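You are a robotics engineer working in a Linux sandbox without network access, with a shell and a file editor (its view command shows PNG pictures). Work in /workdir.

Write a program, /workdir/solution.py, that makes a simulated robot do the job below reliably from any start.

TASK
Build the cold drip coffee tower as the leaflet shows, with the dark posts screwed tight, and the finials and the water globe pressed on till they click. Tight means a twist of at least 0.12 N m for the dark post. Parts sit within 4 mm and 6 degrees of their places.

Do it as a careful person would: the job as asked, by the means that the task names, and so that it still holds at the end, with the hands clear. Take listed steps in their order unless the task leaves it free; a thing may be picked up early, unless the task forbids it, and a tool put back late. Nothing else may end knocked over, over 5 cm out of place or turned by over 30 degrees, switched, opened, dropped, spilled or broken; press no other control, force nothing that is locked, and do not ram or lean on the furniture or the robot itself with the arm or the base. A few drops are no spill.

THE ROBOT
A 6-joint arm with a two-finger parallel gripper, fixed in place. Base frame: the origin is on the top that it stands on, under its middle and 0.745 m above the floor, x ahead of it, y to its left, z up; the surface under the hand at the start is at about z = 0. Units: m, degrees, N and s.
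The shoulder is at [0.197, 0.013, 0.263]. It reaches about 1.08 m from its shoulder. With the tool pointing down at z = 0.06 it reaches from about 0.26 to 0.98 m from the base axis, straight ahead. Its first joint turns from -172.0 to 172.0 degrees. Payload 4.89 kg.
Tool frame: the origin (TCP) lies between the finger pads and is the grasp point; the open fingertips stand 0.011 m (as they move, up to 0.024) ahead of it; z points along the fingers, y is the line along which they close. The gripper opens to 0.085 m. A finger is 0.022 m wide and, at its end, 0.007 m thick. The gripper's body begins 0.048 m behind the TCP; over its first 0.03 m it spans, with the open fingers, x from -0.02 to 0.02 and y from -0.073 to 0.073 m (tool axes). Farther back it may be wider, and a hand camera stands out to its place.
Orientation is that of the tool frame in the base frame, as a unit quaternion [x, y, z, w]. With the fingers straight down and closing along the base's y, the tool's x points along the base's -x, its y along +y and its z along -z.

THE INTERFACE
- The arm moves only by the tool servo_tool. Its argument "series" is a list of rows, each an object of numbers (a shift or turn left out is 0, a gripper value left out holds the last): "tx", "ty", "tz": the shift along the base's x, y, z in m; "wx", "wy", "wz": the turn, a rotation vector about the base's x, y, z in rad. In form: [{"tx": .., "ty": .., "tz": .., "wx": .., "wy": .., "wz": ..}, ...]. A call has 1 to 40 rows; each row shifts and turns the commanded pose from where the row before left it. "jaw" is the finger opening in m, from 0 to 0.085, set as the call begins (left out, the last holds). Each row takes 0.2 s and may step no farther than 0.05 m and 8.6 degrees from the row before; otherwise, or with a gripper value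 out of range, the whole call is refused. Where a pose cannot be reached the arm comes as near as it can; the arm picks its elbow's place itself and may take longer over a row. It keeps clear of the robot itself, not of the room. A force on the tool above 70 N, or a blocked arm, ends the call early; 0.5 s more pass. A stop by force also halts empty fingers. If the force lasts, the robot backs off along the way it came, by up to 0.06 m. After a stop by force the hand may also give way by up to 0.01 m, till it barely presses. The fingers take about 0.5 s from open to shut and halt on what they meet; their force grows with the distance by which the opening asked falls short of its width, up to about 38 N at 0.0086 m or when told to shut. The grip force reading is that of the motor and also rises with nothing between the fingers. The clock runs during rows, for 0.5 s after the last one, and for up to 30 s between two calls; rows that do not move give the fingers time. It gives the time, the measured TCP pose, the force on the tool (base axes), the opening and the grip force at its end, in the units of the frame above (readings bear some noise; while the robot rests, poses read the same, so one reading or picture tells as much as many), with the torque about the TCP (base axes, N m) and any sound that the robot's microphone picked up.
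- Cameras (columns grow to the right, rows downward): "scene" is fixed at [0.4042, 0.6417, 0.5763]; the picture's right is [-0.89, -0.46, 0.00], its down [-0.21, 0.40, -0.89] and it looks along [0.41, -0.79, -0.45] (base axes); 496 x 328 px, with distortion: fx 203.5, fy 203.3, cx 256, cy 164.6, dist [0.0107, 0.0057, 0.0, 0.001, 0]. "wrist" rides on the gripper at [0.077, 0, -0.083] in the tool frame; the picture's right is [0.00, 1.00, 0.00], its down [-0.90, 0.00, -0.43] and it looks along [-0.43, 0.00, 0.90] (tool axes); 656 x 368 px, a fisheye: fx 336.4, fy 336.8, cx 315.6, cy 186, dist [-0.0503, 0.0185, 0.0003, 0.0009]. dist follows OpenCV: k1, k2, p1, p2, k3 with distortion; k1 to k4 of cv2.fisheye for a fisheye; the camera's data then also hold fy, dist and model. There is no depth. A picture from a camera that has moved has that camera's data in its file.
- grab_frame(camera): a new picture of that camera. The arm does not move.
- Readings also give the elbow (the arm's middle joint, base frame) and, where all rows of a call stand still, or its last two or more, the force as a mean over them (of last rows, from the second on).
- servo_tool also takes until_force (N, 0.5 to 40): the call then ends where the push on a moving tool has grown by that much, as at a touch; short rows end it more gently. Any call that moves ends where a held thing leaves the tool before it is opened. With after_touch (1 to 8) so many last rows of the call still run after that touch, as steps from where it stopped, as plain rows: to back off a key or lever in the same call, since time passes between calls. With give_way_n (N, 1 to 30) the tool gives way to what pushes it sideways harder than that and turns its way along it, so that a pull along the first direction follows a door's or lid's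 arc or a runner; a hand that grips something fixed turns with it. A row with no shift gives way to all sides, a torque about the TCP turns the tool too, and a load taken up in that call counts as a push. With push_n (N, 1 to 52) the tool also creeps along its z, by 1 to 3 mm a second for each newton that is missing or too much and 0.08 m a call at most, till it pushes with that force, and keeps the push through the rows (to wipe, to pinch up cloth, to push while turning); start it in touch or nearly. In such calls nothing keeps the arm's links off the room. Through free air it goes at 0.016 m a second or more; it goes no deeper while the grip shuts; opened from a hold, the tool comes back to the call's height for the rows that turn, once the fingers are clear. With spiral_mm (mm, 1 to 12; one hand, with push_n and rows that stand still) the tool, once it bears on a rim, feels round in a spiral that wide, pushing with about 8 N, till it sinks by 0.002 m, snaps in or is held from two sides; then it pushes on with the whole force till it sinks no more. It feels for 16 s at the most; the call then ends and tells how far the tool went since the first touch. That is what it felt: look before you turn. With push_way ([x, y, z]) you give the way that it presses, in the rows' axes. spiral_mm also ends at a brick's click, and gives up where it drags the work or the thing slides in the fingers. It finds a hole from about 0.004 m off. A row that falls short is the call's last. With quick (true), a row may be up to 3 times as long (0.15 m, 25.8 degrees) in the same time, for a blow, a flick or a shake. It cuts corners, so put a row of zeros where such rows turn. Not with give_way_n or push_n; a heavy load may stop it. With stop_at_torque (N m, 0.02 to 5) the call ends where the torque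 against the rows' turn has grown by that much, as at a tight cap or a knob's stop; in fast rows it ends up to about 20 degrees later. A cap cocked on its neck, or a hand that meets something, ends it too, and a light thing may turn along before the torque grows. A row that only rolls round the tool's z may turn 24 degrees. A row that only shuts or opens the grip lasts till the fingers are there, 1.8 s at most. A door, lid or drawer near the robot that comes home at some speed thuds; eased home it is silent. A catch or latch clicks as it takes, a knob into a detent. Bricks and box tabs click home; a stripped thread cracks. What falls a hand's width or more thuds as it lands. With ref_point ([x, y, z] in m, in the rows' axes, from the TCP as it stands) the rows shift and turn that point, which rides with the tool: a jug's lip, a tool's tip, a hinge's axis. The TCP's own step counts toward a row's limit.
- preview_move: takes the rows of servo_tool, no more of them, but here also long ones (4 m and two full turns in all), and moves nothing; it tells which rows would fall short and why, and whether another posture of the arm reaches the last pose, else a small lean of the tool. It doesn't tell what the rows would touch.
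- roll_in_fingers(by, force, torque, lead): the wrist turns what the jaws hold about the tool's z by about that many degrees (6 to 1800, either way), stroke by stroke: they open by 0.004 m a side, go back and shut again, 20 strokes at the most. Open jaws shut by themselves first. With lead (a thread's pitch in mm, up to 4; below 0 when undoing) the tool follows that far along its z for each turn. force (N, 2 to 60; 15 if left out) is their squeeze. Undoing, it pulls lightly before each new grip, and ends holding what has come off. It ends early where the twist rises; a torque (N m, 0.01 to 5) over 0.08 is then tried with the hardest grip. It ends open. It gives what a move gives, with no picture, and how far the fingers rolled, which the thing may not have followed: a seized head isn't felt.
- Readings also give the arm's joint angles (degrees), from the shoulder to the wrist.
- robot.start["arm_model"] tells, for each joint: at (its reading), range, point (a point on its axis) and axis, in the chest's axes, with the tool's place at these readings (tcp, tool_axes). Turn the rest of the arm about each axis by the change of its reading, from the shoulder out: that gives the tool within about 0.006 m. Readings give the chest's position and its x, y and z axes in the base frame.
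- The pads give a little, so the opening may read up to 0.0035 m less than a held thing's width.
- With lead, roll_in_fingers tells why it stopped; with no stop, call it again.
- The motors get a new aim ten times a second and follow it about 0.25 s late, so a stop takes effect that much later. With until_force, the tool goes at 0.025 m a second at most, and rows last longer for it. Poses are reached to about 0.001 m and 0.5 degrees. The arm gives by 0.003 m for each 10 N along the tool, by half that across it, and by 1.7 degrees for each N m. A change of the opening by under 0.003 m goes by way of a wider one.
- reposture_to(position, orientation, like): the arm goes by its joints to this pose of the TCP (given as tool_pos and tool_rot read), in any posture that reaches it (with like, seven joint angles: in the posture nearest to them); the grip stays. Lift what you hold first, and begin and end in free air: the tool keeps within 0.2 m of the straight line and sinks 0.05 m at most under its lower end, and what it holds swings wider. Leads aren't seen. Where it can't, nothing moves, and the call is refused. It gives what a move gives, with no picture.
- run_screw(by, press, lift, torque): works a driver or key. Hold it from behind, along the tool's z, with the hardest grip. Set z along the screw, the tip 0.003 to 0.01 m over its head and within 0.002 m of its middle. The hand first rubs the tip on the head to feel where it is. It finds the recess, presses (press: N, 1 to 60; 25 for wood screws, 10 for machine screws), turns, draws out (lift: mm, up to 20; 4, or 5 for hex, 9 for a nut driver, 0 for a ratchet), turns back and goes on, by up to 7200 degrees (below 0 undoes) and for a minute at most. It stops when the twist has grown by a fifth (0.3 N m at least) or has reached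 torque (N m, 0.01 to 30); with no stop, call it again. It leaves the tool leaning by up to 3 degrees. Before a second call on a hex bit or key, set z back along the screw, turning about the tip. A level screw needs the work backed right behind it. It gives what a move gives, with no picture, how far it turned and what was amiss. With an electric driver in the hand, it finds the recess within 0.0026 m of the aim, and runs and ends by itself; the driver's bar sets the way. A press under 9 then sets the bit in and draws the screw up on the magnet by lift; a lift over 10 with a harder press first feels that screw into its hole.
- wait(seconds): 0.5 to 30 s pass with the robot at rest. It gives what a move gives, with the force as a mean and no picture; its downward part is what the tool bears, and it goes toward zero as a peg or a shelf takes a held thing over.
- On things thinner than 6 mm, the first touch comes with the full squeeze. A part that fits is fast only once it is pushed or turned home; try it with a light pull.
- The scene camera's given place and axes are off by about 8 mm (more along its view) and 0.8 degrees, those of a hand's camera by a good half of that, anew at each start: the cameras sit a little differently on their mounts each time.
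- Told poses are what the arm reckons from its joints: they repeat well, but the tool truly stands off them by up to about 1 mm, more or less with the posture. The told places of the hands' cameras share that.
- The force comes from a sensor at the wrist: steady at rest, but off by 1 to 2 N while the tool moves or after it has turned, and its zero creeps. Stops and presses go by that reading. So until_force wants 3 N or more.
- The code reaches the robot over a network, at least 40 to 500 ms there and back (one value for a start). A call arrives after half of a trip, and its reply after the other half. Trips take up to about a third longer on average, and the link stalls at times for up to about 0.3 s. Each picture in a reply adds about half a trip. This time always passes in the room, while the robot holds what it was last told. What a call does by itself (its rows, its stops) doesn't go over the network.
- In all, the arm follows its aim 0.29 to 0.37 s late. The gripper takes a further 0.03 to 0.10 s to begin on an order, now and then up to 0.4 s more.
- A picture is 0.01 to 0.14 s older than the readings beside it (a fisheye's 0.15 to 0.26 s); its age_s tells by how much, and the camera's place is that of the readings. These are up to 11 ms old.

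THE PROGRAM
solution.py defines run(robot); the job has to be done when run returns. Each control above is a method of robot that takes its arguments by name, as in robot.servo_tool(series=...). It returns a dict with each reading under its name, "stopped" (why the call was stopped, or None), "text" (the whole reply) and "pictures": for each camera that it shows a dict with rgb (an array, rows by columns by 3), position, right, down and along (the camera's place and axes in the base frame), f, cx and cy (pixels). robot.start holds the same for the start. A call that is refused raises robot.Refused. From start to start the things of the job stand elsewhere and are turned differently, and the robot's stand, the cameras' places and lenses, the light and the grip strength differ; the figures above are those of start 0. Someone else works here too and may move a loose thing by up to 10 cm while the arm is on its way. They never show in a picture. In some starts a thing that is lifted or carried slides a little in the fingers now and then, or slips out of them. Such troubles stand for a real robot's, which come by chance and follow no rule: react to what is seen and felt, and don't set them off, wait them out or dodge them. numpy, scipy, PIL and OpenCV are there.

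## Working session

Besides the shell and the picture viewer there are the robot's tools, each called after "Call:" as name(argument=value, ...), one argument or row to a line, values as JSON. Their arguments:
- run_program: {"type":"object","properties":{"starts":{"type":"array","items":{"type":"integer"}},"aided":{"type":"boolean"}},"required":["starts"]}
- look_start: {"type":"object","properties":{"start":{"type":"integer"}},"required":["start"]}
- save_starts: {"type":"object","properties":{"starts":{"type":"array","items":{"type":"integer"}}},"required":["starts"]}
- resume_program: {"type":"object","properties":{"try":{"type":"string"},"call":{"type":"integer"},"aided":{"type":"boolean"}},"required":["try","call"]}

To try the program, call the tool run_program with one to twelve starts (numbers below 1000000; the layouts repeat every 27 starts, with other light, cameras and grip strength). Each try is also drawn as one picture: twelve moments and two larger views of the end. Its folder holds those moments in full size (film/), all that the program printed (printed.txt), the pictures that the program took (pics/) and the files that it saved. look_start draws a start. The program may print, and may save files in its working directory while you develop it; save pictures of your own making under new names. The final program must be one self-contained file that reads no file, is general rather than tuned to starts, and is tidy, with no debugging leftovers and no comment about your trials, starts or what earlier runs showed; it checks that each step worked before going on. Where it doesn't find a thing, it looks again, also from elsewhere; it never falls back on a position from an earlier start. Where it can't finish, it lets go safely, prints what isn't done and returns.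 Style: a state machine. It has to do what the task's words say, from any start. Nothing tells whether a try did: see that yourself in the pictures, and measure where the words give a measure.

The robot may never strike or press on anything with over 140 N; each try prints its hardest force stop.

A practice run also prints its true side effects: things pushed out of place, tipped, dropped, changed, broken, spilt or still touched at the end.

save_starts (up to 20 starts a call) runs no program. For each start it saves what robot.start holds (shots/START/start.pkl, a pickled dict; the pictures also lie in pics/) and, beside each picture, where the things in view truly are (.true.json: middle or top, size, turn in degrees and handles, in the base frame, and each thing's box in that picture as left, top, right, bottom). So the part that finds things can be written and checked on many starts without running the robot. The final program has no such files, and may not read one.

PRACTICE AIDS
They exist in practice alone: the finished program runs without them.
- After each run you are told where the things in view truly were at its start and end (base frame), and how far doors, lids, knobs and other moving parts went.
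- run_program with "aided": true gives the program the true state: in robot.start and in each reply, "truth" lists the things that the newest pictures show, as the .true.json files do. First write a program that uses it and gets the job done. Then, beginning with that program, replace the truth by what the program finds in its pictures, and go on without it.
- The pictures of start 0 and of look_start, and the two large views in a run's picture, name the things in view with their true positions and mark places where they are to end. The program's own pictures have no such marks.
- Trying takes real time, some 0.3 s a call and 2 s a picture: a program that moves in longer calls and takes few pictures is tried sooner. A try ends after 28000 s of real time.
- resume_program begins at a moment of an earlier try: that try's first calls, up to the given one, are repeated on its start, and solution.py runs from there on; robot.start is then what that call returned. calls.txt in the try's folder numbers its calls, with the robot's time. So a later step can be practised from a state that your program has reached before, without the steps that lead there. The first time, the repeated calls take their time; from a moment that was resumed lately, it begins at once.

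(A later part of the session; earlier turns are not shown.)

```bash
cd /workdir && cat src/c_finding.py
```

```text
# ---------------------------------------------------------------- finding things

# Mean and spread of log(red / green), log(green / blue) and log(green), against the table.
COLOURS = {
    'table': ((0.0, 0.0, -0.1), (0.04, 0.05, 0.35)),
    'brown': ((0.29, 0.2, -0.5), (0.08, 0.11, 0.4)),
    'orange': ((0.39, 0.42, 0.0), (0.06, 0.1, 0.25)),
    'brass': ((0.22, 0.63, -0.2), (0.09, 0.18, 0.55)),
    'pale': ((0.14, 0.32, 0.15), (0.06, 0.1, 0.3)),
    'cream': ((0.07, 0.25, 0.38), (0.07, 0.08, 0.25)),
    'white': ((-0.04, -0.04, 0.5), (0.06, 0.07, 0.22)),
    'clear': ((-0.09, -0.03, 0.2), (0.05, 0.06, 0.2)),
    'paper': ((0.0, 0.03, 0.35), (0.05, 0.06, 0.2)),
}

# The colour of each kind of thing, and the height (mm) at which it is looked for.
LOOKS = {
    'base': ('brown', 22), 'rack': ('pale', 18), 'block': ('cream', 30),
    'ring plate': ('brown', 8), 'valve plate': ('orange', 8), 'lid': ('brown', 8),
    'dark post': ('brown', 60), 'pale post': ('pale', 70),
    'carafe': ('clear', 25), 'glass': ('clear', 35), 'globe': ('clear', 37),
    'filter': ('white', 4), 'dish': ('white', 15), 'finial': ('brass', 10), 'valve': ('brass', 34),
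}

# The same for a patch by which a round part is found however it lies.
MARKS = {**{kind: LOOKS[kind] for kind in ('lid', 'carafe', 'glass', 'globe', 'filter', 'finial', 'valve')},
         'dark post': ('brass', 105), 'pale post': ('brass', 114)}


def support(points, things):
    """The distance of points from the table or the nearest of these things."""
    return np.concatenate([np.min([batch[..., 2], *(thing.distance(batch) for thing in things)], axis=0)
                           for batch in np.array_split(points, 1 + points.size // 60000)])


def settle(guess, views, others):
    """Fits a round part in all ways; it is taken to stand or lie level where that fits about as well."""
    thing, swing = guess, np.degrees(1.5 * MM / guess.extent)
    for scale in (1.3, 0.7):
        found = fit([thing], views, scale * freedoms(thing.pose.R, x=1.2, y=1.2, z=2, rx=swing, ry=swing), others)
        thing = thing.at(found.motion @ thing.pose)
    yaw, lean = heading(thing.pose.R[:, 2]), thing.pose.lean
    level = leaning((0, 0, 0), yaw, 90 * round(lean / 90))
    level = thing.at(level.shifted(thing.middle - thing.at(level).middle))
    level.pose = level.pose.shifted(-support(level.pose(level.shape.edges[:, :3]), others).min() * UP)
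    flat = locate(level, views, others, 1.5)
    if flat.score > found.score - 0.03:
        return Thing(thing.kind, flat.motion @ level.pose, flat.score)
    return Thing(thing.kind, leaning(thing.pose.p, yaw, lean), found.score - 0.03)


class Chart:
    """Views laid over each other on level planes, to find things by colour and outline."""
    STEP = 0.002
    CORNER = np.array([0.16, -0.7, 0.0])
    SIZE = (500, 590)

    def __init__(self, views):
        self.views = views
        self.places = self.CORNER + np.dstack([*np.indices(self.SIZE), np.zeros(self.SIZE)]) * self.STEP
        self.logs = [np.log(cv2.GaussianBlur(view.colour, (0, 0), 0.8) + 0.02) for view in views]

    def likeness(self, colour):
        """For each view, how like the colour each pixel looks, given that bright channels are clipped."""
        (red, blue, level), spread = np.float32(COLOURS[colour])
        tint, images = np.float32([red, 0, -blue]), []
        for logs, view in zip(self.logs, self.views):
            clipped = logs > np.log(0.96 * view.white + 0.02)
            shades = logs - tint
            shades[clipped.all(2)] = np.maximum(shades[clipped.all(2)], level)
            shades = np.where(clipped, shades.max(2, keepdims=True), shades)
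            misses = np.dstack([np.diff(shades, axis=2), shades[..., 1] - level]) / spread
            images.append(np.exp(-(misses ** 2).sum(2) / 3) * view.free)
        return images

    def layers(self, colour, height):
        """For each view: how like the colour the plane at that height looks, and where it shows."""
        pixels = [view.project(self.places + height * UP).astype(np.float32) for view in self.views]
        return [np.array([cv2.remap(image, at, None, cv2.INTER_LINEAR) for image, at in zip(images, pixels)])
                for images in (self.likeness(colour), [view.free for view in self.views])]

    def plane(self, colour, height):
        likeness, shown = self.layers(colour, height)
        return likeness.sum(0) / np.maximum(shown.sum(0), 2)

    def distances(self, thing, height):
        return thing.distance(self.places[::2, ::2] + height * UP).repeat(2, 0).repeat(2, 1)

    def offsets(self, reach):
        count = int(reach / self.STEP)
        return np.dstack([*np.mgrid[-count:count + 1, -count:count + 1], np.zeros((2 * count + 1,) * 2)]) * self.STEP

    def peaks(self, plane, patterns, count, apart):
        """The best places for any of the (inside, around) patterns: (match, place, pattern)."""
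        matches = np.array([cv2.filter2D(plane, -1, np.float32(inside / inside.sum() - around / around.sum()))
                            for inside, around in patterns])
        best = matches.max(0)
        for _ in range(count):
            cell = np.unravel_index(best.argmax(), best.shape)
            yield float(best[cell]), self.places[cell], matches[:, cell[0], cell[1]].argmax()
            cv2.circle(best, (int(cell[1]), int(cell[0])), int(apart / self.STEP), -1, -1)

    def leaflet(self):
        yaws = np.arange(20.0, 71, 2)
        patterns = []
        for yaw in yaws:
            x, y, _ = np.moveaxis(self.offsets(0.25) @ turn('z', yaw), 2, 0)
            inside = (x < 0) & (x > -0.016) & (np.abs(y) < Leaflet.HALF_WIDTH)
            in_front = (x > 0) & (x < 0.016) & (np.abs(y) < Leaflet.HALF_WIDTH)
            beside = (x < 0) & (x > -0.03) & (np.abs(np.abs(y) - Leaflet.HALF_WIDTH - 0.018) < 0.012)
            patterns.append((inside, in_front | beside))
        plane = self.plane('paper', 0.002) - 0.5 * self.plane('table', 0.002)
        boards = [self.lay_board(standing(place, yaws[pattern])) for _, place, pattern in self.peaks(plane, patterns, 5, 0.06)]
        board = max(boards, key=lambda board: board.score)
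        self.dbg = [(round(b.score,2),b.pose.p[:2].round(2).tolist()) for b in boards]
        return Leaflet(board.pose) if board.score > 0.6 else None

    def lay_board(self, pose):
        """The leaflet's face on the edges near a pose, which may be far off along its foot."""
        board = Thing('board', pose)
        for spread in (8, 4, 2):
            shifts = np.outer(np.arange(-3, 3, 0.1) * spread ** 2 * MM, board.pose.R[:, 1])
            board = max((board.at(board.pose.shifted(shift)) for shift in shifts),
                        key=lambda slid: sum(view.match(slid, view.soft_edges) for view in self.views))
            found = fit([board], self.views, freedoms(x=spread, y=spread, rz=spread / 6))
            board = Thing('board', found.motion @ board.pose, found.score)
        return board

    def upright(self, kind, count, known):
        """Where things of a kind may stand, each with a score."""
        shape, (colour, height) = SHAPES[kind], LOOKS[kind]
        poses = [standing((0, 0, 0), yaw) for yaw in np.arange(0, shape.symmetry or 1, 10)]
        offsets = self.offsets(shape.radius + 0.014)
        gaps = [Thing(kind, pose).distance(offsets + height * MM * UP) for pose in poses]
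        patterns = [(gap < 0, (gap > 0.003) & (gap < 0.012)) for gap in gaps]
        plane = self.plane(colour, height * MM)
        for thing in known:
            plane[self.distances(thing, height * MM) < 0.002] = 0
        peaks = self.peaks(plane, patterns, count + 3 + 8 * shape.clear, np.clip(1.3 * shape.radius, 0.02, 0.045))
        guesses = [(match, poses[pattern].shifted(place)) for match, place, pattern in peaks]
        for rack in [thing for thing in known if thing.kind == 'rack' and 'post' in kind]:
            guesses += [(0.7 * self.at(plane, peg), standing(peg)) for peg in pegs_of(rack)]
        spreads = (10, 3) if shape.clear or kind == 'rack' else (3,)
        for match, pose in guesses:
            if match > 0.05:
                thing = Thing(kind, pose)
                for spread in spreads:
                    found = locate(thing, self.views, known, spread)
                    thing = Thing(kind, found.motion @ thing.pose, found.score + min(match, 0.5))
                yield thing

    def agreed(self, images, points):
        """The mean of the views' images at these points, without the view that speaks most for each."""
        pixels = [view.project(points) for view in self.views]
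        values = np.array([sample(image, at) for image, at in zip(images, pixels)])
        shown = sum(sample(view.free, at) for view, at in zip(self.views, pixels))
        return (values.sum(0) - values.max(0)) / np.maximum(shown - 1, 1.5)

    def patches(self, colour, radius, count, known, site):
        """Points in space where the views agree on a patch of that colour and size, and how well."""
        images, points = [], []
        for view, image in zip(self.views, self.likeness(colour)):
            size = view.focal[0] * radius / view.camera.p[2]
            image = cv2.GaussianBlur(image, (0, 0), 0.6 * size) - 0.7 * cv2.GaussianBlur(image, (0, 0), 2 * size)
            tops = np.argwhere((image > 0.08) & (image == cv2.dilate(image, np.ones((5, 5)))))
            rays = view.sight(tops[:, ::-1]) @ view.camera.R.T
            rays = rays[rays[:, 2] < -0.4]
            points += [view.camera.p + rays * (height - view.camera.p[2]) / rays[:, 2:]
                       for height in np.arange(0.004, 0.17, 0.002)]
            images.append(image)
        points = np.vstack(points)
        points = points[(support(points, known) > 0.006) & (points[:, 0] > 0.22)]
        matches = self.agreed(images, points)
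        ranks = matches * np.exp(-np.linalg.norm(points - site, axis=1) / 0.4)
        for _ in range(count):
            if ranks.max(initial=0) > 0.04:
                best = ranks.argmax()
                ranks[np.linalg.norm(points - points[best], axis=1) < radius + 0.008] = 0
                yield matches[best], points[best]

    def tumbled(self, kind, count, known, site):
        """Where round parts of a kind may have come to rest, in any attitude, each with a score."""
        shape, (colour, height) = SHAPES[kind], MARKS[kind]
        step = np.clip(np.degrees(5 / max(height, shape.height / MM - height)), 3, 18)
        leans = np.linspace(0, 180, 2 * round(90 / step) + 1)
        rings = 1 + (360 * np.sin(np.radians(leans)) / step).astype(int)
        axes = np.array([turn('ZY', [yaw, lean]) for lean, ring in zip(leans, rings)
                         for yaw in np.linspace(0, 360, ring, endpoint=False)])
        skin = np.einsum('nij,kj->nki', axes, shape.edges[::1 + len(shape.edges) // 150, :3])
        body = axes[:, None, :, 2] * np.linspace(0.15, 0.7, 5)[:, None] * shape.height
        radius = max(r for *_, r, bottom, top in shape.hull if bottom <= height * MM <= top)
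        likeness = self.likeness(LOOKS[kind][0])
        for match, point in self.patches(colour, radius, count + 4, known, site):
            feet, views = point - axes[:, :, 2] * height * MM, nearest_views(self.views, point, 4)
            near = [thing for thing in known if thing.kind != 'clutter' and thing.distance(point) < shape.height]
            gaps = support(feet[:, None] + skin, near).min(1)
            feet -= gaps[:, None] * UP
            tints = self.agreed(likeness, feet[:, None] + body).mean(1)
            likely = [index for index in np.argsort(-tints) if abs(gaps[index]) < 0.008][:400]
            guesses = [Thing(kind, Pose(feet[index], axes[index])) for index in likely]
            guesses.sort(key=lambda guess: -sum(view.match(guess, view.soft_edges) for view in views))
            for _ in range(4):
                if guesses:
                    best = guesses[0]
                    guesses = [guess for guess in guesses if guess.pose.R[:, 2] @ best.pose.R[:, 2] < 0.9]
                    thing = settle(best, views, near)
                    unlikely = shape.clear and thing.pose.lean > 150
                    yield Thing(kind, thing.pose, thing.score + min(match + 0.15, 0.47) - 0.15 * unlikely)

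    def choose(self, wanted, known, doubted, site, clutter):
        """The likeliest things for a list of kinds, no two in one place.

        Doubted things may be where they were thought to be; after a mishap, parts may have tumbled.
        """
        wanted, offers, found = list(wanted), [], []
        for thing in doubted:
            again = locate(thing, self.views, known, 2)
            offers.append(Thing(thing.kind, again.motion @ thing.pose, again.score + 0.3))
        for kind in sorted(set(wanted)):
            offers += self.upright(kind, wanted.count(kind), known)
            if site is not None and kind in MARKS:
                offers += self.tumbled(kind, wanted.count(kind), known + [clutter], site)
        for thing in sorted(offers, key=lambda thing: -thing.score):
            apart = all(min(other.distance(thing.middle), thing.distance(other.middle)) > 0.003
                        for other in found)
            taken = any(other.distance(thing.middle) < 0.002 or np.linalg.norm(other.top - thing.middle) < 0.016
                        for other in known if other.kind in LOOKS and other.kind != 'rack')
            if thing.kind in wanted and thing.score > 0.75 and apart and not taken:
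                wanted.remove(thing.kind)
                found.append(thing)
        return found

    @classmethod
    def at(cls, image, points):
        """The values of a chart's image under these points."""
        cells = np.round((points - cls.CORNER)[..., :2] / cls.STEP).astype(int)
        return image[np.clip(cells[..., 0], 0, cls.SIZE[0] - 1), np.clip(cells[..., 1], 0, cls.SIZE[1] - 1)]

    def ground(self, known):
        """How far each place lies inside the table's usable part, and the unknown things on it."""
        likeness, shown = self.layers('table', 0.0)
        usable = cv2.medianBlur(likeness.max(0), 5) > 0.5
        apart = np.min([self.distances(thing, 0.005) - 0.075 * (thing.kind == 'rack') for thing in known], axis=0)
        odd = cv2.morphologyEx(np.uint8(~usable), cv2.MORPH_OPEN, np.ones((6, 6)))
        _, labels, stats, _ = cv2.connectedComponentsWithStats(odd)
        areas, taken = stats[:, 4] * self.STEP ** 2, np.zeros(self.SIZE, bool)
        for label in np.flatnonzero((areas > 0.0005) & (areas < 0.1)):
            cells = (labels == label) & (shown.sum(0) > 0.99)
            if cells.any() and (areas[label] > 0.024 or apart[cells].min() > 0.005):
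                taken |= cells & (apart > 0.02)
        for thing in known:
            usable |= self.distances(thing, 0.005) < 0.012
        inside, outside = (cv2.distanceTransform(np.uint8(cells), cv2.DIST_L2, 5) * self.STEP
                           for cells in (usable, ~taken))
        return inside, Clutter(np.clip(outside - 0.012, 0, 1))


class Clutter:
    """Whatever else stands on the table, as a chart of the distance from it and a supposed height."""
    kind, middle, extent = 'clutter', np.zeros(3), 2.0

    def __init__(self, gaps):
        self.gaps, self.height = gaps, 0.1

    def distance(self, points):
        across, above = Chart.at(self.gaps, points), points[..., 2] - self.height
        return np.where(across > 0, np.hypot(across, np.maximum(above, 0)), above)
```

```bash
cd /workdir && cat src/d_planning.py
```

```text
# ---------------------------------------------------------------- keeping clear

SHOULDER = np.array([0.06, 0.0, 0.263])
UPPER_ARM, FOREARM = 0.425, 0.392
PEDESTAL = Thing('pedestal', standing(SHOULDER * [1, 1, 0]))


def attitude(yaw, tilt=0.0):
    """The tool's axes with the fingers down, then tilted forward along the yaw."""
    return turn('ZY', [yaw, -tilt]) @ np.diag([-1.0, 1.0, -1.0])


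def posture(places, axes):
    """For tool poses: the centres of balls along the arm, the last joint's angle, and the reach to spare."""
    wrist3 = places - 0.242 * axes[:, :, 2]
    radius = np.hypot(*(wrist3 - SHOULDER)[:, :2].T)
    swing = heading(wrist3 - SHOULDER) - np.degrees(np.arcsin(np.minimum(0.134 / radius, 1)))
    left = polar(swing + 90)
    onward = unit(np.cross(axes[:, :, 2], left))
    span = wrist3 - 0.1 * onward - 0.134 * left - SHOULDER
    length = np.linalg.norm(span, axis=1, keepdims=True)
    along = (UPPER_ARM ** 2 - FOREARM ** 2 + length ** 2) / (2 * length)
    elbow = along * unit(span) + np.sqrt(np.maximum(UPPER_ARM ** 2 - along ** 2, 0)) * np.cross(unit(span), left)
    balls = [share * elbow + 0.138 * left for share in np.linspace(0.5, 1, 5)]
    balls += [elbow + side * left for side in (0.027, 0.08)]
    balls += [elbow + share * (span - elbow) + 0.007 * left for share in np.linspace(0.1, 1, 9)]
    balls += [span + side * left for side in (-0.013, 0.05, 0.09, 0.134)]
    balls += [span + 0.134 * left + share * onward for share in (0.05, 0.11)]
    roll = np.degrees(np.arctan2((axes[:, :, 1] * onward).sum(1), -(axes[:, :, 0] * onward).sum(1)))
    spare = np.min([0.815 - length[:, 0], length[:, 0] - 0.162, (174 - np.abs(roll)) * MM,
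                    (span * polar(swing)).sum(1) - 0.122, 0.9 - np.abs((axes[:, :, 2] * left).sum(1))], axis=0)
    return SHOULDER + np.stack(balls, 1), roll, spare


ARM_RADII = np.r_[[0.07] * 7, [0.055] * 15]
PALM = MM * np.array([(0, 0, -72, 27), (0, 0, -110, 49), (0, 0, -155, 49), (0, 0, -200, 52), (0, 0, -260, 55),
                      (85, 0, -100, 45)])


def hand_balls(width):
    """Balls (x, y, z, radius) round the fingers' ends, and round the rest of the hand and its camera."""
    pad, tip = width / 2 / MM, fingertip_advance(width) / MM
    ends = [(x, pad + 3.5, tip - back, 6.5) for x in (-7, 0, 7) for back in (4, 12, 20)]
    ends += [(x, pad + 8, tip - 28, 11) for x in (-5, 5)]
    rest = [(x, y, z, radius) for x in (-7, 7) for y, z, radius in
            ((pad + 16, tip - 48, 19), (pad / 2 + 32, tip / 2 - 67, 21), (48, -87, 25))]
    ends, rest = (MM * np.vstack([balls, np.multiply(balls, [1, -1, 1, 1])]) for balls in (ends, rest))
    return ends, np.vstack([rest, PALM])


def thing_balls(thing):
    """Balls that together cover a thing."""
    across = np.arange(-6, 7) * 0.014
    levels = np.linspace(0.004, thing.shape.height - 0.004, 1 + int(thing.shape.height / 0.014))
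    points = thing.pose(list(itertools.product(across, across, levels)))
    depths = -thing.distance(points)
    points = points[(depths > -0.002) & (depths < 0.016)]
    return np.c_[points, np.full(len(points), 0.012)]


class Body:
    """The robot, with an opening and perhaps a load (in the tool's axes), among things.

    It also keeps away from snags, the poses at which it has met something unforeseen.
    """
    FAR = 0.04
    CRUISE = 0.09

    def __init__(self, things, snags, width, load=None):
        self.things, self.snags = things, snags
        ends, rest = hand_balls(width)
        self.balls = np.vstack([ends, rest, *([thing_balls(load)] if load else [])])
        self.ends, self.hand = len(ends), len(ends) + len(rest)

    def clearance(self, poses, touching=None, floor=0.0, reserve=0.008):
        """The room round the robot at each pose, below zero where it can't be with some reach in reserve.

        With a list of things that are being worked at, the load isn't counted, nor are the
        fingers' ends against these things and the table.
        """
        places, axes = np.array([pose.p for pose in poses]), np.array([pose.R for pose in poses])
        links, _, spare = posture(places, axes)
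        balls = self.balls if touching is None else self.balls[:self.hand]
        centres = np.concatenate([places[:, None] + balls[:, :3] @ axes.transpose(0, 2, 1), links], 1)
        radii = np.broadcast_to(np.r_[balls[:, 3], ARM_RADII], centres.shape[:2])
        gaps = centres[..., 2] - radii
        gaps[:, :len(balls)] -= floor
        if touching is not None:
            gaps[:, :self.ends] = self.FAR
        for thing in [PEDESTAL, Mounting(), *self.things]:
            near = np.linalg.norm(centres - thing.middle, axis=2) < thing.extent + radii + self.FAR
            near[:, :self.ends] &= thing not in (touching or ())
            near[:, len(balls):] &= thing is not PEDESTAL
            if near.any():
                gaps[near] = np.minimum(gaps[near], thing.distance(centres[near]) - radii[near])
        room = np.minimum(gaps.min(1), self.FAR)
        for snag in self.snags:
            apart = np.linalg.norm(places - snag.p, axis=1) + 0.07 * np.linalg.norm(axes - snag.R, axis=(1, 2))
            room = np.minimum(room, apart - 0.015)
        return np.where(spare > reserve, room, -1.0)

    def column(self, foot):
        """Poses straight above this one, as far up as the robot can go."""
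        poses = [foot.shifted(rise * UP) for rise in (0, 0.02, 0.04, 0.06, 0.09, 0.12, 0.15, 0.19, 0.24, 0.3)]
        room = self.clearance(poses, (), reserve=0.002)
        blocked = np.flatnonzero(room[1:] < max(min(room[0], 0), -0.5) - 0.003)
        return poses[:blocked[0] + 1] if len(blocked) else poses

    def route(self, start, goal, lowest):
        """Poses to go through: up from the start, across, and down to the goal; None if there is no way.

        Where it can, it goes across above the lowest height, and high enough to clear any loose part.
        """
        ups, downs = self.column(start), self.column(goal)
        poses = ups + downs + stations(start, goal)
        places = np.array([pose.p for pose in poses])
        turns = np.array([Rotation.from_matrix(pose.R).as_quat() for pose in poses])
        lengths = (np.linalg.norm(places[:, None] - places, axis=2) + 0.04
                   + 0.1 * np.arccos(np.minimum(np.abs(turns @ turns.T), 1)))
        upright = np.zeros(lengths.shape, bool)
        upright[0, :len(ups)] = upright[len(ups):len(ups) + len(downs), len(ups)] = True
        for floor, margin in ((max(lowest, self.CRUISE), 0.02), (lowest, 0.02), (lowest, 0.008),
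                              (lowest / 3, 0.008), (0.0, 0.008), (0.0, 0.0)):
            room = np.r_[margin, self.clearance(poses[1:], floor=floor, reserve=0.002)]
            links = np.where(np.outer(room >= margin, room >= margin) | upright, lengths, 0)
            sure = upright.copy()
            for _ in range(400):
                before = dijkstra(links, indices=0, return_predecessors=True)[1]
                path = [len(ups)]
                while path[0] > 0:
                    path.insert(0, before[path[0]])
                if path[0] < 0:
                    break
                doubtful = [leg for leg in zip(path, path[1:]) if not sure[leg]]
                if not doubtful:
                    return [poses[index] for index in path[1:]]
                a, b = max(doubtful, key=lambda leg: lengths[leg])
                if self.clearance(between(poses[a], poses[b], 0.015, 6), floor=floor, reserve=0.002).min() >= margin:
                    sure[a, b] = sure[b, a] = True
                else:
                    links[a, b] = links[b, a] = 0
        return None


def between(start, goal, step, degrees):
    """Poses at even steps from after the start up to the goal."""
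    twist = start.twist_to(goal)
    count = int(max(np.linalg.norm(twist[:3]) / step, np.degrees(np.linalg.norm(twist[3:])) / degrees)) + 1
    return [start.twisted(twist * (index + 1) / count, start.p) for index in range(count)]


def stations(start, goal, count=80):
    """Poses strewn about the way from start to goal, turned the way round that the wrist allows."""
    ends = np.array([start.p, goal.p])
    axes = np.array([start.R, goal.R])
    yaws = heading(axes[:, :, 1]) - 90
    tilts = np.degrees(np.arctan2(-axes[:, 2, 0], -axes[:, 2, 2]))
    wound = heading(ends - SHOULDER) - posture(ends, axes)[1]
    yaws = wound + wrap(yaws - wound)
    chance = np.random.default_rng(0)
    poses = []
    for wild, share in itertools.product((False, True), np.linspace(0, 1, count)):
        weights = np.array([1 - share, share])
        aside = chance.normal(0, 0.13 if wild else 0.06, 3) * [1, 1, 0] + chance.uniform(0, 0.28) * UP
        yaw, tilt = weights @ yaws + wild * chance.normal(0, 25), weights @ tilts * (1 - wild * chance.random())
        poses.append(Pose(weights @ ends + aside, attitude(yaw, tilt)))
    return poses


# ---------------------------------------------------------------- the parts and their places

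@dataclass
class Part:
    """How a kind of part is gripped and where it sits (mm)."""
    width: float        # between the fingers
    low: float          # the fingertips stay so far above its foot
    band: float         # the height of the middle of what they grip
    seat: float         # the height of its foot in the tower
    entry: float        # how deep it goes onto or into its mate
    mate: str
    joint: str = 'rests'
    outer: bool = False
    rests: float = 0    # the lean at which it is laid down, if it has a good one
    shows: float = 0.3  # its outline fits at least so well from close by


PARTS = {
    'dark post': Part(22, 64, 83, 28, 7, 'studs', 'screws', outer=True, rests=90),
    'carafe': Part(44, 59.5, 68, 24, 5, 'base'),
    'ring plate': Part(68, 1.8, 6, 116, 26, 'dark post'),
    'glass': Part(51, 47, 60, 118, 8, 'ring plate'),
    'filter': Part(10, 37, 42, 130, 58, 'glass'),
    'dish': Part(54, 7, 12, 181, 7, 'glass'),
    'pale post': Part(18.5, 76, 94, 126, 16, 'dark post', outer=True, rests=90),
    'valve plate': Part(68, 1.8, 6, 230, 20, 'pale post'),
    'finial': Part(17.5, 2, 8, 240.5, 10, 'pale post', 'clicks', outer=True, rests=90, shows=0.7),
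    'valve': Part(28, 30, 34.5, 210, 30, 'valve plate', rests=68, shows=0.5),
    'globe': Part(52, 65, 72, 249, 13, 'valve plate', 'clicks'),
    'lid': Part(17.5, 18.5, 24, 322, 7, 'globe'),
}

# The leaflet's steps: a kind of part, and its pose on the base.
STEPS = [(kind, standing(polar(corner, POST_CIRCLE * part.outer) * MM + part.seat * MM * UP))
         for kind, part in PARTS.items() for corner in CORNERS[:3 if part.outer else 1]]


@dataclass
class Grasp:
    hand: Pose          # the tool in the part's axes
    width: float
    cost: float = 0.0
    skew: int = 0       # the closing fingers turn the part by so many degrees
    spare: float = 0.022

    @property
    def opening(self):
        return min(self.width + self.spare + abs(self.skew) * 0.7 * MM, 0.079)


def upright_grasps(kind, to_mount):
    part = PARTS[kind]

    def grasp(spot, yaw, tilt, width, cost, skew=0):
        axes = attitude(yaw + skew, tilt)
        tip = (part.low + 11 * abs(np.sin(np.radians(tilt)))) * MM
        band = max(part.band * MM, tip + 0.002)
        ahead = (band - tip) / np.cos(np.radians(tilt)) - fingertip_advance(width * MM)
        place = np.array([spot * MM, 0, band]) + ahead * axes[:, 2]
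        return Grasp(Pose(place, axes), width * MM, cost + abs(tilt) / 16 + 0.05 * (tilt < 0) + abs(skew) / 10, skew)

    if 'plate' in kind:
        found = [grasp(9, 0, 0, part.width, 0), grasp(9, 180, 0, part.width, 0.3)]
        if not to_mount:
            found += [grasp(spot, yaw, tilt, 26, 0.5 + spot / 100) for spot in (44, 54, 62)
                      for yaw in (0, 180) for tilt in range(-42, 43, 6)]
            found += [grasp(58, yaw, tilt if yaw else -tilt, 26, 1, skew)
                      for yaw in (0, 180) for skew in (-24, -12, 12, 24) for tilt in (24, 30, 36)]
    else:
        most = 56 if not to_mount else 0 if part.joint == 'screws' else 16 if kind == 'valve' else 24
        found = [grasp(0, 0, tilt, part.width, 0) for tilt in range(-min(most, 24), most + 1, 8)]
    return found


def lying_grasps(thing, purpose):
    """The hand comes aslant, so that the fingertips clear both what the part lies on and its foot."""
    part, down, post = PARTS[thing.kind], -thing.pose.R[2], 'post' in thing.kind
    if purpose == 'mount' and thing.kind in ('dark post', 'filter'):
        return
    least, most = {'mount': (-46, 46), 'stand': (-80, 48), 'lay': (-135, 135)}[purpose]
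    lowest = {'mount': 0, 'stand': part.low - 14, 'lay': part.band - 8}[purpose] * (post or thing.kind == 'glass')
    ways = itertools.product(range(-66, 37, 6), (1, -1), (0, -10, 10, -20, 20) if purpose == 'lay' else (0,),
                             np.linspace(0, lowest, 1 + int(lowest / 15)), (1.2, 3.5)[:1 + post])
    for tilt, side, roll, lower, gap in ways:
        slant, spare = tilt + side * thing.pose.lean, 8 if purpose == 'lay' else 14
        axes, middle = turn('z', roll) @ attitude(90 - 90 * side, slant), (part.band - lower) * UP
        tip = middle + 6 * axes[:, 2]
        tip[2] = max(tip[2], part.low - lower - 12 * (thing.kind == 'filter') + 11 * abs(axes[2, 0]))
        corner = np.abs(down @ axes[:, :2]) @ [11, (part.width + spare) / 2 + 7]
        tip -= down * max((tip - middle) @ down + corner + gap - part.width / 2, 0)
        hand = Pose(tip * MM - fingertip_advance(part.width * MM) * axes[:, 2], axes)
        if least < slant < most and (roll == 0 or abs(tilt) < 20 and (tip - middle) @ axes[:, 2] > 1):
            cost = abs(slant) / 25 * (purpose != 'lay') + (tilt / 70) ** 2 + abs(roll) / 20 + lower / 50
            if (thing.distance(thing.pose(hand(PALM[:2, :3]))) > PALM[:2, 3]).all():
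                yield Grasp(hand, part.width * MM, cost, spare=spare * MM)


def top_touches(thing, offset):
    """Shut fingertips on top of a lying part, set off so far to its left; the most upright first."""
    skin = thing.pose(thing.shape.edges[:, :3])
    top = skin[skin[:, 2] > skin[:, 2].max() - MM].mean(0)
    radius = top[2] - thing.pose(thing.pose.local(top) * UP)[2]
    leans = sorted(itertools.product((0, -12, 12, -24, 24), (0, -15, 15, -30, 30)), key=np.linalg.norm)
    for lean, yaw in itertools.product(leans, (90, -90)):
        axes = turn('ZXY', [thing.pose.yaw, *lean]) @ attitude(yaw)
        aside = offset - radius * np.sin(np.radians(lean[0]))
        tip = top + aside * thing.pose.R[:, 1] + 7 * MM * abs(axes[2, 1]) * UP
        hand = thing.pose.inverse() @ Pose(tip - fingertip_advance(0) * axes[:, 2], axes)
        yield Grasp(hand, 0.0, np.linalg.norm(lean) / 25, spare=0.0)


def grasps(thing, purpose):
    """The ways to hold a part in order to 'mount' it, or to 'stand' or 'lay' it elsewhere; the best first."""
    found = lying_grasps(thing, purpose) if thing.lying else upright_grasps(thing.kind, purpose == 'mount')
< truncated lines 286-396 >
...egs, which show better than its edges."""
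        for rack in [thing for thing in self.others if thing.kind == 'rack']:
            offsets = [post.pose.p - peg for post in self.loose for peg in pegs_of(rack)
                       if np.linalg.norm(post.pose.p - peg) < 0.008]
            if len(offsets) > 2:
                rack.pose = rack.pose.shifted(np.median(offsets, axis=0) * [1, 1, 0])

    def gone(self, view, held=()):
        """The loose parts that should show well in a view but don't."""
        things = self.things() + list(held)
        ways = [(thing, view.camera.p - thing.middle) for thing in self.loose]
        near = [thing for thing, way in ways if np.linalg.norm(way) < min(0.45, 2 * way[2])]
        fits = [(thing, locate(thing, [view], things, 2)) for thing in near]
        return [thing for thing, found in fits if found.score < self.ABSENT
                and found.points > 0.6 * len(thing.shape.contour(thing.pose.local(view.camera.p))[0])]

    def top_shows(self, views):
        """Whether the part that was mounted last is seen in its seat."""
        tower = self.tower()
        solid = [thing for thing in tower if not thing.shape.clear]
        found = fit(tower[-1:], views, freedoms(x=1, y=1, z=1), solid)
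        return found.score > self.ABSENT

    def review(self, views):
        """Follows what still shows, and makes the other parts unsure; returns whether the tower was found."""
        if not self.follow_tower(views, 3) and not self.find_tower(Chart(views)):
            return False
        for thing in self.loose:
            again = locate(thing, views, self.things(), 2)
            if again.score > self.ABSENT + 0.08 or not again.points:
                thing.pose = again.motion @ thing.pose
            else:
                self.unsure.append(thing)
        self.unsure = [thing for thing in self.loose if thing in self.unsure]
        return True

    def missing(self, load):
        """The kinds of the things that are still needed, but aren't known."""
        kinds = [kind for kind, _ in STEPS[self.done:]] + ['rack']
        for thing in self.loose + self.others + [load] * bool(load):
            if thing.kind in kinds:
                kinds.remove(thing.kind)
        return kinds

    def search(self, views, doubted, load, site):
        """Looks for the doubted parts anew, for all that is missing, and for whatever else is about.

        With the site of a mishap, parts may also have tumbled, and those found anew count as unsure.
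        As a load may hide a doubted part, none is given up while there is one.
        """
        chart = Chart(views)
        self.loose = [thing for thing in self.loose if thing not in doubted]
        self.others = [thing for thing in self.others if thing is not self.clutter]
        wanted = self.missing(load) + ['block'] * all(thing.kind != 'block' for thing in self.others)
        large = [kind for kind in wanted if SHAPES[kind].symmetry or kind == 'block']
        for kinds in (large, [kind for kind in wanted if kind not in large]):
            for thing in chart.choose(kinds, self.things(), doubted, site, self.first_clutter):
                (self.loose if thing.kind in PARTS else self.others).append(thing)
                self.unsure += [thing] * (site is not None and thing.kind in MARKS)
        for thing in doubted if load else ():
            self.loose += [thing] * (thing.kind in self.missing(load))
        self.unsure = [thing for thing in self.loose if thing in self.unsure]
        self.follow_rack()
        self.ground, self.clutter = chart.ground(self.things())
        self.others.append(self.clutter)
        if site is None:
            self.first_clutter = self.clutter

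    def close_up_poses(self, site, body, lowest):
        """Up to four poses, far apart, from which the camera has a clear view of a site."""
        axes = [attitude(yaw, tilt) for yaw in range(0, 360, 30) for tilt in (-15, 0, 12)]
        poses = [Pose(site - R @ CAMERA_MOUNT((0, 0, back)), R) for R in axes for back in (0.24, 0.31)]
        eyes = np.array([pose(CAMERA_MOUNT.p) for pose in poses])
        sights = site + (eyes - site)[:, None] * np.linspace(0.2, 1, 30)[:, None]
        hidden = support(sights, self.tower() + [self.leaflet]).min(1) < 0.01
        merits = np.where(body.clearance(poses, floor=lowest) > 0.015, -0.1 * hidden, -np.inf)
        merits -= np.linalg.norm(eyes - site, axis=1)
        apart, chosen = np.full(len(poses), 0.15), []
        while len(chosen) < 4 and np.isfinite(merits.max()):
            best = np.argmax(merits + 2 * apart)
            chosen.append(poses[best])
            apart = np.minimum(apart, np.linalg.norm(eyes - eyes[best], axis=1))
            merits[apart < 0.04] = -np.inf
        return sorted(chosen, key=lambda pose: wrap(pose.yaw - heading(pose.p - SHOULDER)))

    def pick_stand(self, thing, grasp, things):
        body = Body(things, self.snags, grasp.opening)
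        return best_stand(thing, grasp, body, hover_height(thing.kind), () if grasp.width else things)

    def seat_stand(self, step, grasp, things):
        seat = self.seat(step)
        part = PARTS[seat.kind]
        mates = [thing for thing in things if thing.distance(thing_balls(seat)[:, :3]).min() < 0.006]
        rise = max(part.entry * MM + self.LOOK_GAP, hover_height(seat.kind))
        return best_stand(seat, grasp, Body(things, self.snags, grasp.width + 0.012), rise, mates)

    def mounting(self, thing, step, things):
        """The best way to take a part from where it is to its seat, or None."""
        best = None
        for grasp in grasps(thing, 'mount'):
            if best and best.merit > 2 - grasp.cost:
                break
            pick = self.pick_stand(thing, grasp, things)
            place = pick and self.seat_stand(step, grasp, things)
            if place and (best is None or pick.merit + place.merit - grasp.cost > best.merit):
                best = Transfer(thing, grasp, pick.merit + place.merit - grasp.cost)
        return best

    def free_spots(self, thing, lying=False):
        """Poses on the table where a part would have room, upright or on its side, the handiest first."""
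        cells = np.array(list(itertools.product(np.arange(0.24, 0.9, 0.015), np.arange(-0.5, 0.45, 0.015), [0])))
        cells = cells[(np.abs(np.linalg.norm(cells - PEDESTAL.pose.p, axis=1) - 0.6) < 0.26)
                      & (Chart.at(self.ground, cells) > 0.025)]
        lean = lying * (PARTS[thing.kind].rests or (thing.pose.lean if thing.lying else 90))
        balls = np.array([(x, y, z, radius) for x, y, radius, bottom, top in thing.shape.hull
                          for z in np.linspace(bottom, top, 3 if lying else 1)])
        spots = []
        for yaw in range(0, 360, 45) if lying else range(0, thing.shape.symmetry or 1, 20):
            rest = leaning((0, 0, 0), yaw, lean)
            rest = rest.shifted(-lying * rest(thing.shape.edges[:, :3])[:, 2].min() * UP)
            points = cells[:, None] + rest(balls[:, :3]) * [1, 1, 0] + 0.008 * UP
            room = np.min([other.distance(points) for other in self.things(thing)], axis=0)
            room = (np.minimum(room, Chart.at(self.ground, points) + 0.01) - balls[:, 3]).min(1)
            way = np.linalg.norm(cells - thing.pose.p, axis=1) + np.linalg.norm(cells - self.base.pose.p, axis=1)
            spots += [(length - 12 * min(gap, 0.05), rest.shifted(cell))
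                      for length, gap, cell in zip(way, room, cells) if gap > 0.025]
        chosen = []
        for _, pose in sorted(spots, key=lambda spot: spot[0]):
            if all(np.linalg.norm(pose.p - other.p) > 0.04 or abs(pose.yaw - other.yaw) > 25 for other in chosen):
                chosen.append(pose)
                yield pose

    def picks(self, thing, purpose, things, most=None):
        """The ways to take a part up, the best first."""
        stands = [(self.pick_stand(thing, grasp, things), grasp) for grasp in grasps(thing, purpose)[:most]]
        ways = [Transfer(thing, grasp, stand.merit - grasp.cost) for stand, grasp in stands if stand]
        return sorted(ways, key=lambda way: -way.merit)

    def shifting(self, thing, step):
        """A way to move a part now to a spot from which it can be mounted in its turn, or None.

        A lying part is laid where it is handier if it can't be stood up at once; so is the valve,
        which hardly stands on its tip.
        """
        now, then = self.things(thing), self.things_at(step, thing)
        purposes = ['stand'] if not thing.lying else ['lay', 'stand'] if thing.kind == 'valve' else ['stand', 'lay']
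        for purpose in purposes:
            picks, best = self.picks(thing, purpose, now)[:5], None
            for spot in itertools.islice(self.free_spots(thing, purpose == 'lay'), 50 if picks else 0):
                there = thing.at(spot)
                later = self.mounting(there, step, then)
                if purpose == 'lay' and not later and thing.kind != 'valve':
                    later = next(iter(self.picks(there, 'stand', now, 8)), None)
                for pick in picks if later else ():
                    put = self.pick_stand(there, pick.grasp, now)
                    if put and (best is None or pick.merit + put.merit + later.merit > best.merit + 0.15):
                        best = Transfer(thing, pick.grasp, pick.merit + put.merit + later.merit, spot)
            if best:
                return best
        return None

    def may_slide(self, thing, *legs):
        """Whether a part stays on the table, and meets nothing, when it is shifted by these legs in turn."""
        corners = np.cumsum([0 * UP, *legs], axis=0)
        path = thing_balls(thing)[:, :3] + np.linspace(corners[:-1], corners[1:], 9).reshape(-1, 1, 3)
        gaps = np.min([other.distance(path) for other in self.things(thing)], axis=(0, 2))
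        return gaps.min() > min(gaps[0] - 0.003, 0.005) and Chart.at(self.ground, path[-1]).min() > 0

    def may_stroke(self, thing, touch, stroke):
        """Whether the arm has good room all along a stroke on a part."""
        stands = (self.pick_stand(thing.at(thing.pose.shifted(share * stroke)), touch, self.things(thing))
                  for share in (0, 0.5, 1))
        return all(stand and stand.merit > 0.25 for stand in stands)

    def nudging(self, thing):
        """The first leg of a way to drag a lying part along, and roll it aside, till the fingers get round it."""
        things, left = self.things(thing), thing.pose.R[:, 1]
        ways = itertools.product(np.arange(-4, 5) * 0.025, np.arange(-3, 4) * 0.0165)
        for dragged, rolled in sorted(ways, key=lambda way: abs(way[0]) + 2 * abs(way[1]))[1:]:
            drag, roll = polar(thing.pose.yaw, dragged), rolled * left
            there = thing.at(thing.pose.shifted(drag + roll))
            if self.may_slide(thing, drag, roll) and self.picks(there, 'lay', things):
                strokes = (drag,) if dragged else (0.011 * unit(roll), 0.022 * unit(roll))
                for touch in top_touches(thing, 0 if dragged else 0.004 * np.sign(rolled)):
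                    if self.may_stroke(thing, touch, strokes[-1]):
                        return Transfer(thing, touch, 0, thing.pose.shifted(np.mean(strokes, axis=0)), strokes)
        return None

    def drawing_near(self, thing):
        """A way to drag a plate that lies too far off for a grip toward the robot, or None."""
        way = unit((PEDESTAL.pose.p - thing.pose.p) * [1, 1, 0])
        edge = max(thing.pose(polar(CORNERS, POST_CIRCLE * MM) + thing.shape.height * UP), key=way.dot) + 0.006 * way
        for tilt, swing, side, aside in itertools.product((36, 42, 48, 54), (0, -20, 15), (1, -1), (0, -30, 30)):
            axes = attitude(heading(-way) + swing, tilt) @ turn('z', 90 * side)
            tool = Pose(edge + axes @ (0, 0.007 * side, -fingertip_advance(0)), axes)
            stroke = polar(heading(way) + aside, 0.05)
            touch = Grasp(thing.pose.inverse() @ tool, 0.0, spare=0.0)
            if self.may_stroke(thing, touch, stroke) and self.may_slide(thing, stroke):
                return Transfer(thing, touch, 0, thing.pose.shifted(stroke), (stroke,))
        return None

    def freeing(self, thing, last_steps):
        """A way to shift a part that can't be mounted as it is, or else a neighbour that is in its way."""
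        near = sorted((other for other in self.loose if other is not thing and other.distance(thing.middle) < 0.12),
                      key=lambda other: other.distance(thing.middle))
        shift, purpose = self.shifting(thing, self.done), 'lay' if thing.lying else 'stand'
        for count in range(1, 0 if shift or self.picks(thing, purpose, self.things(thing)) else len(near) + 1):
            if self.picks(thing, purpose, [other for other in self.things(thing) if other not in near[:count]]):
                shift = self.shifting(near[count - 1], last_steps[near[count - 1].kind])
                break
        if shift is None and 'plate' in thing.kind:
            return self.drawing_near(thing)
        return self.nudging(thing) if shift is None and thing.lying else shift

    def parking(self, held, grasp):
        """A spot where a held part can be put down, if possible one to mount it from; or None."""
        things = self.things()
        for lying in (False, True)[:1 + (held.kind in MARKS)]:
            spots = [spot for spot in itertools.islice(self.free_spots(held, lying), 30)
                     if self.pick_stand(held.at(spot), grasp, things)]
            handy = (spot for spot in spots if self.mounting(held.at(spot), self.done, things))
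            if spots:
                return next(handy, spots[0])
        return None

    def next_transfer(self):
        """First fetches parts that couldn't be mounted from where they are; else sees to the step that is due."""
        last_steps = {kind: step for step, (kind, _) in enumerate(STEPS) if step >= self.done}
        due = STEPS[self.done][0]
        for thing in self.loose:
            step = last_steps[thing.kind]
            then = [other for other in self.things_at(step, thing)
                    if other.kind != thing.kind or other not in self.loose]
            if thing.kind != due and not self.mounting(thing, step, then):
                out_of_reach = 'plate' in thing.kind and not self.picks(thing, 'stand', [])
                shift = self.drawing_near(thing) if out_of_reach else self.shifting(thing, step)
                if shift:
                    return shift
        ready = [thing for thing in self.loose if thing.kind == due]
        ways = [self.mounting(thing, self.done, self.things(thing)) for thing in ready]
        if any(ways):
            return max(filter(None, ways), key=lambda way: way.merit - np.linalg.norm(way.thing.pose.p))
        return next(filter(None, (self.freeing(thing, last_steps) for thing in ready)), None)
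```

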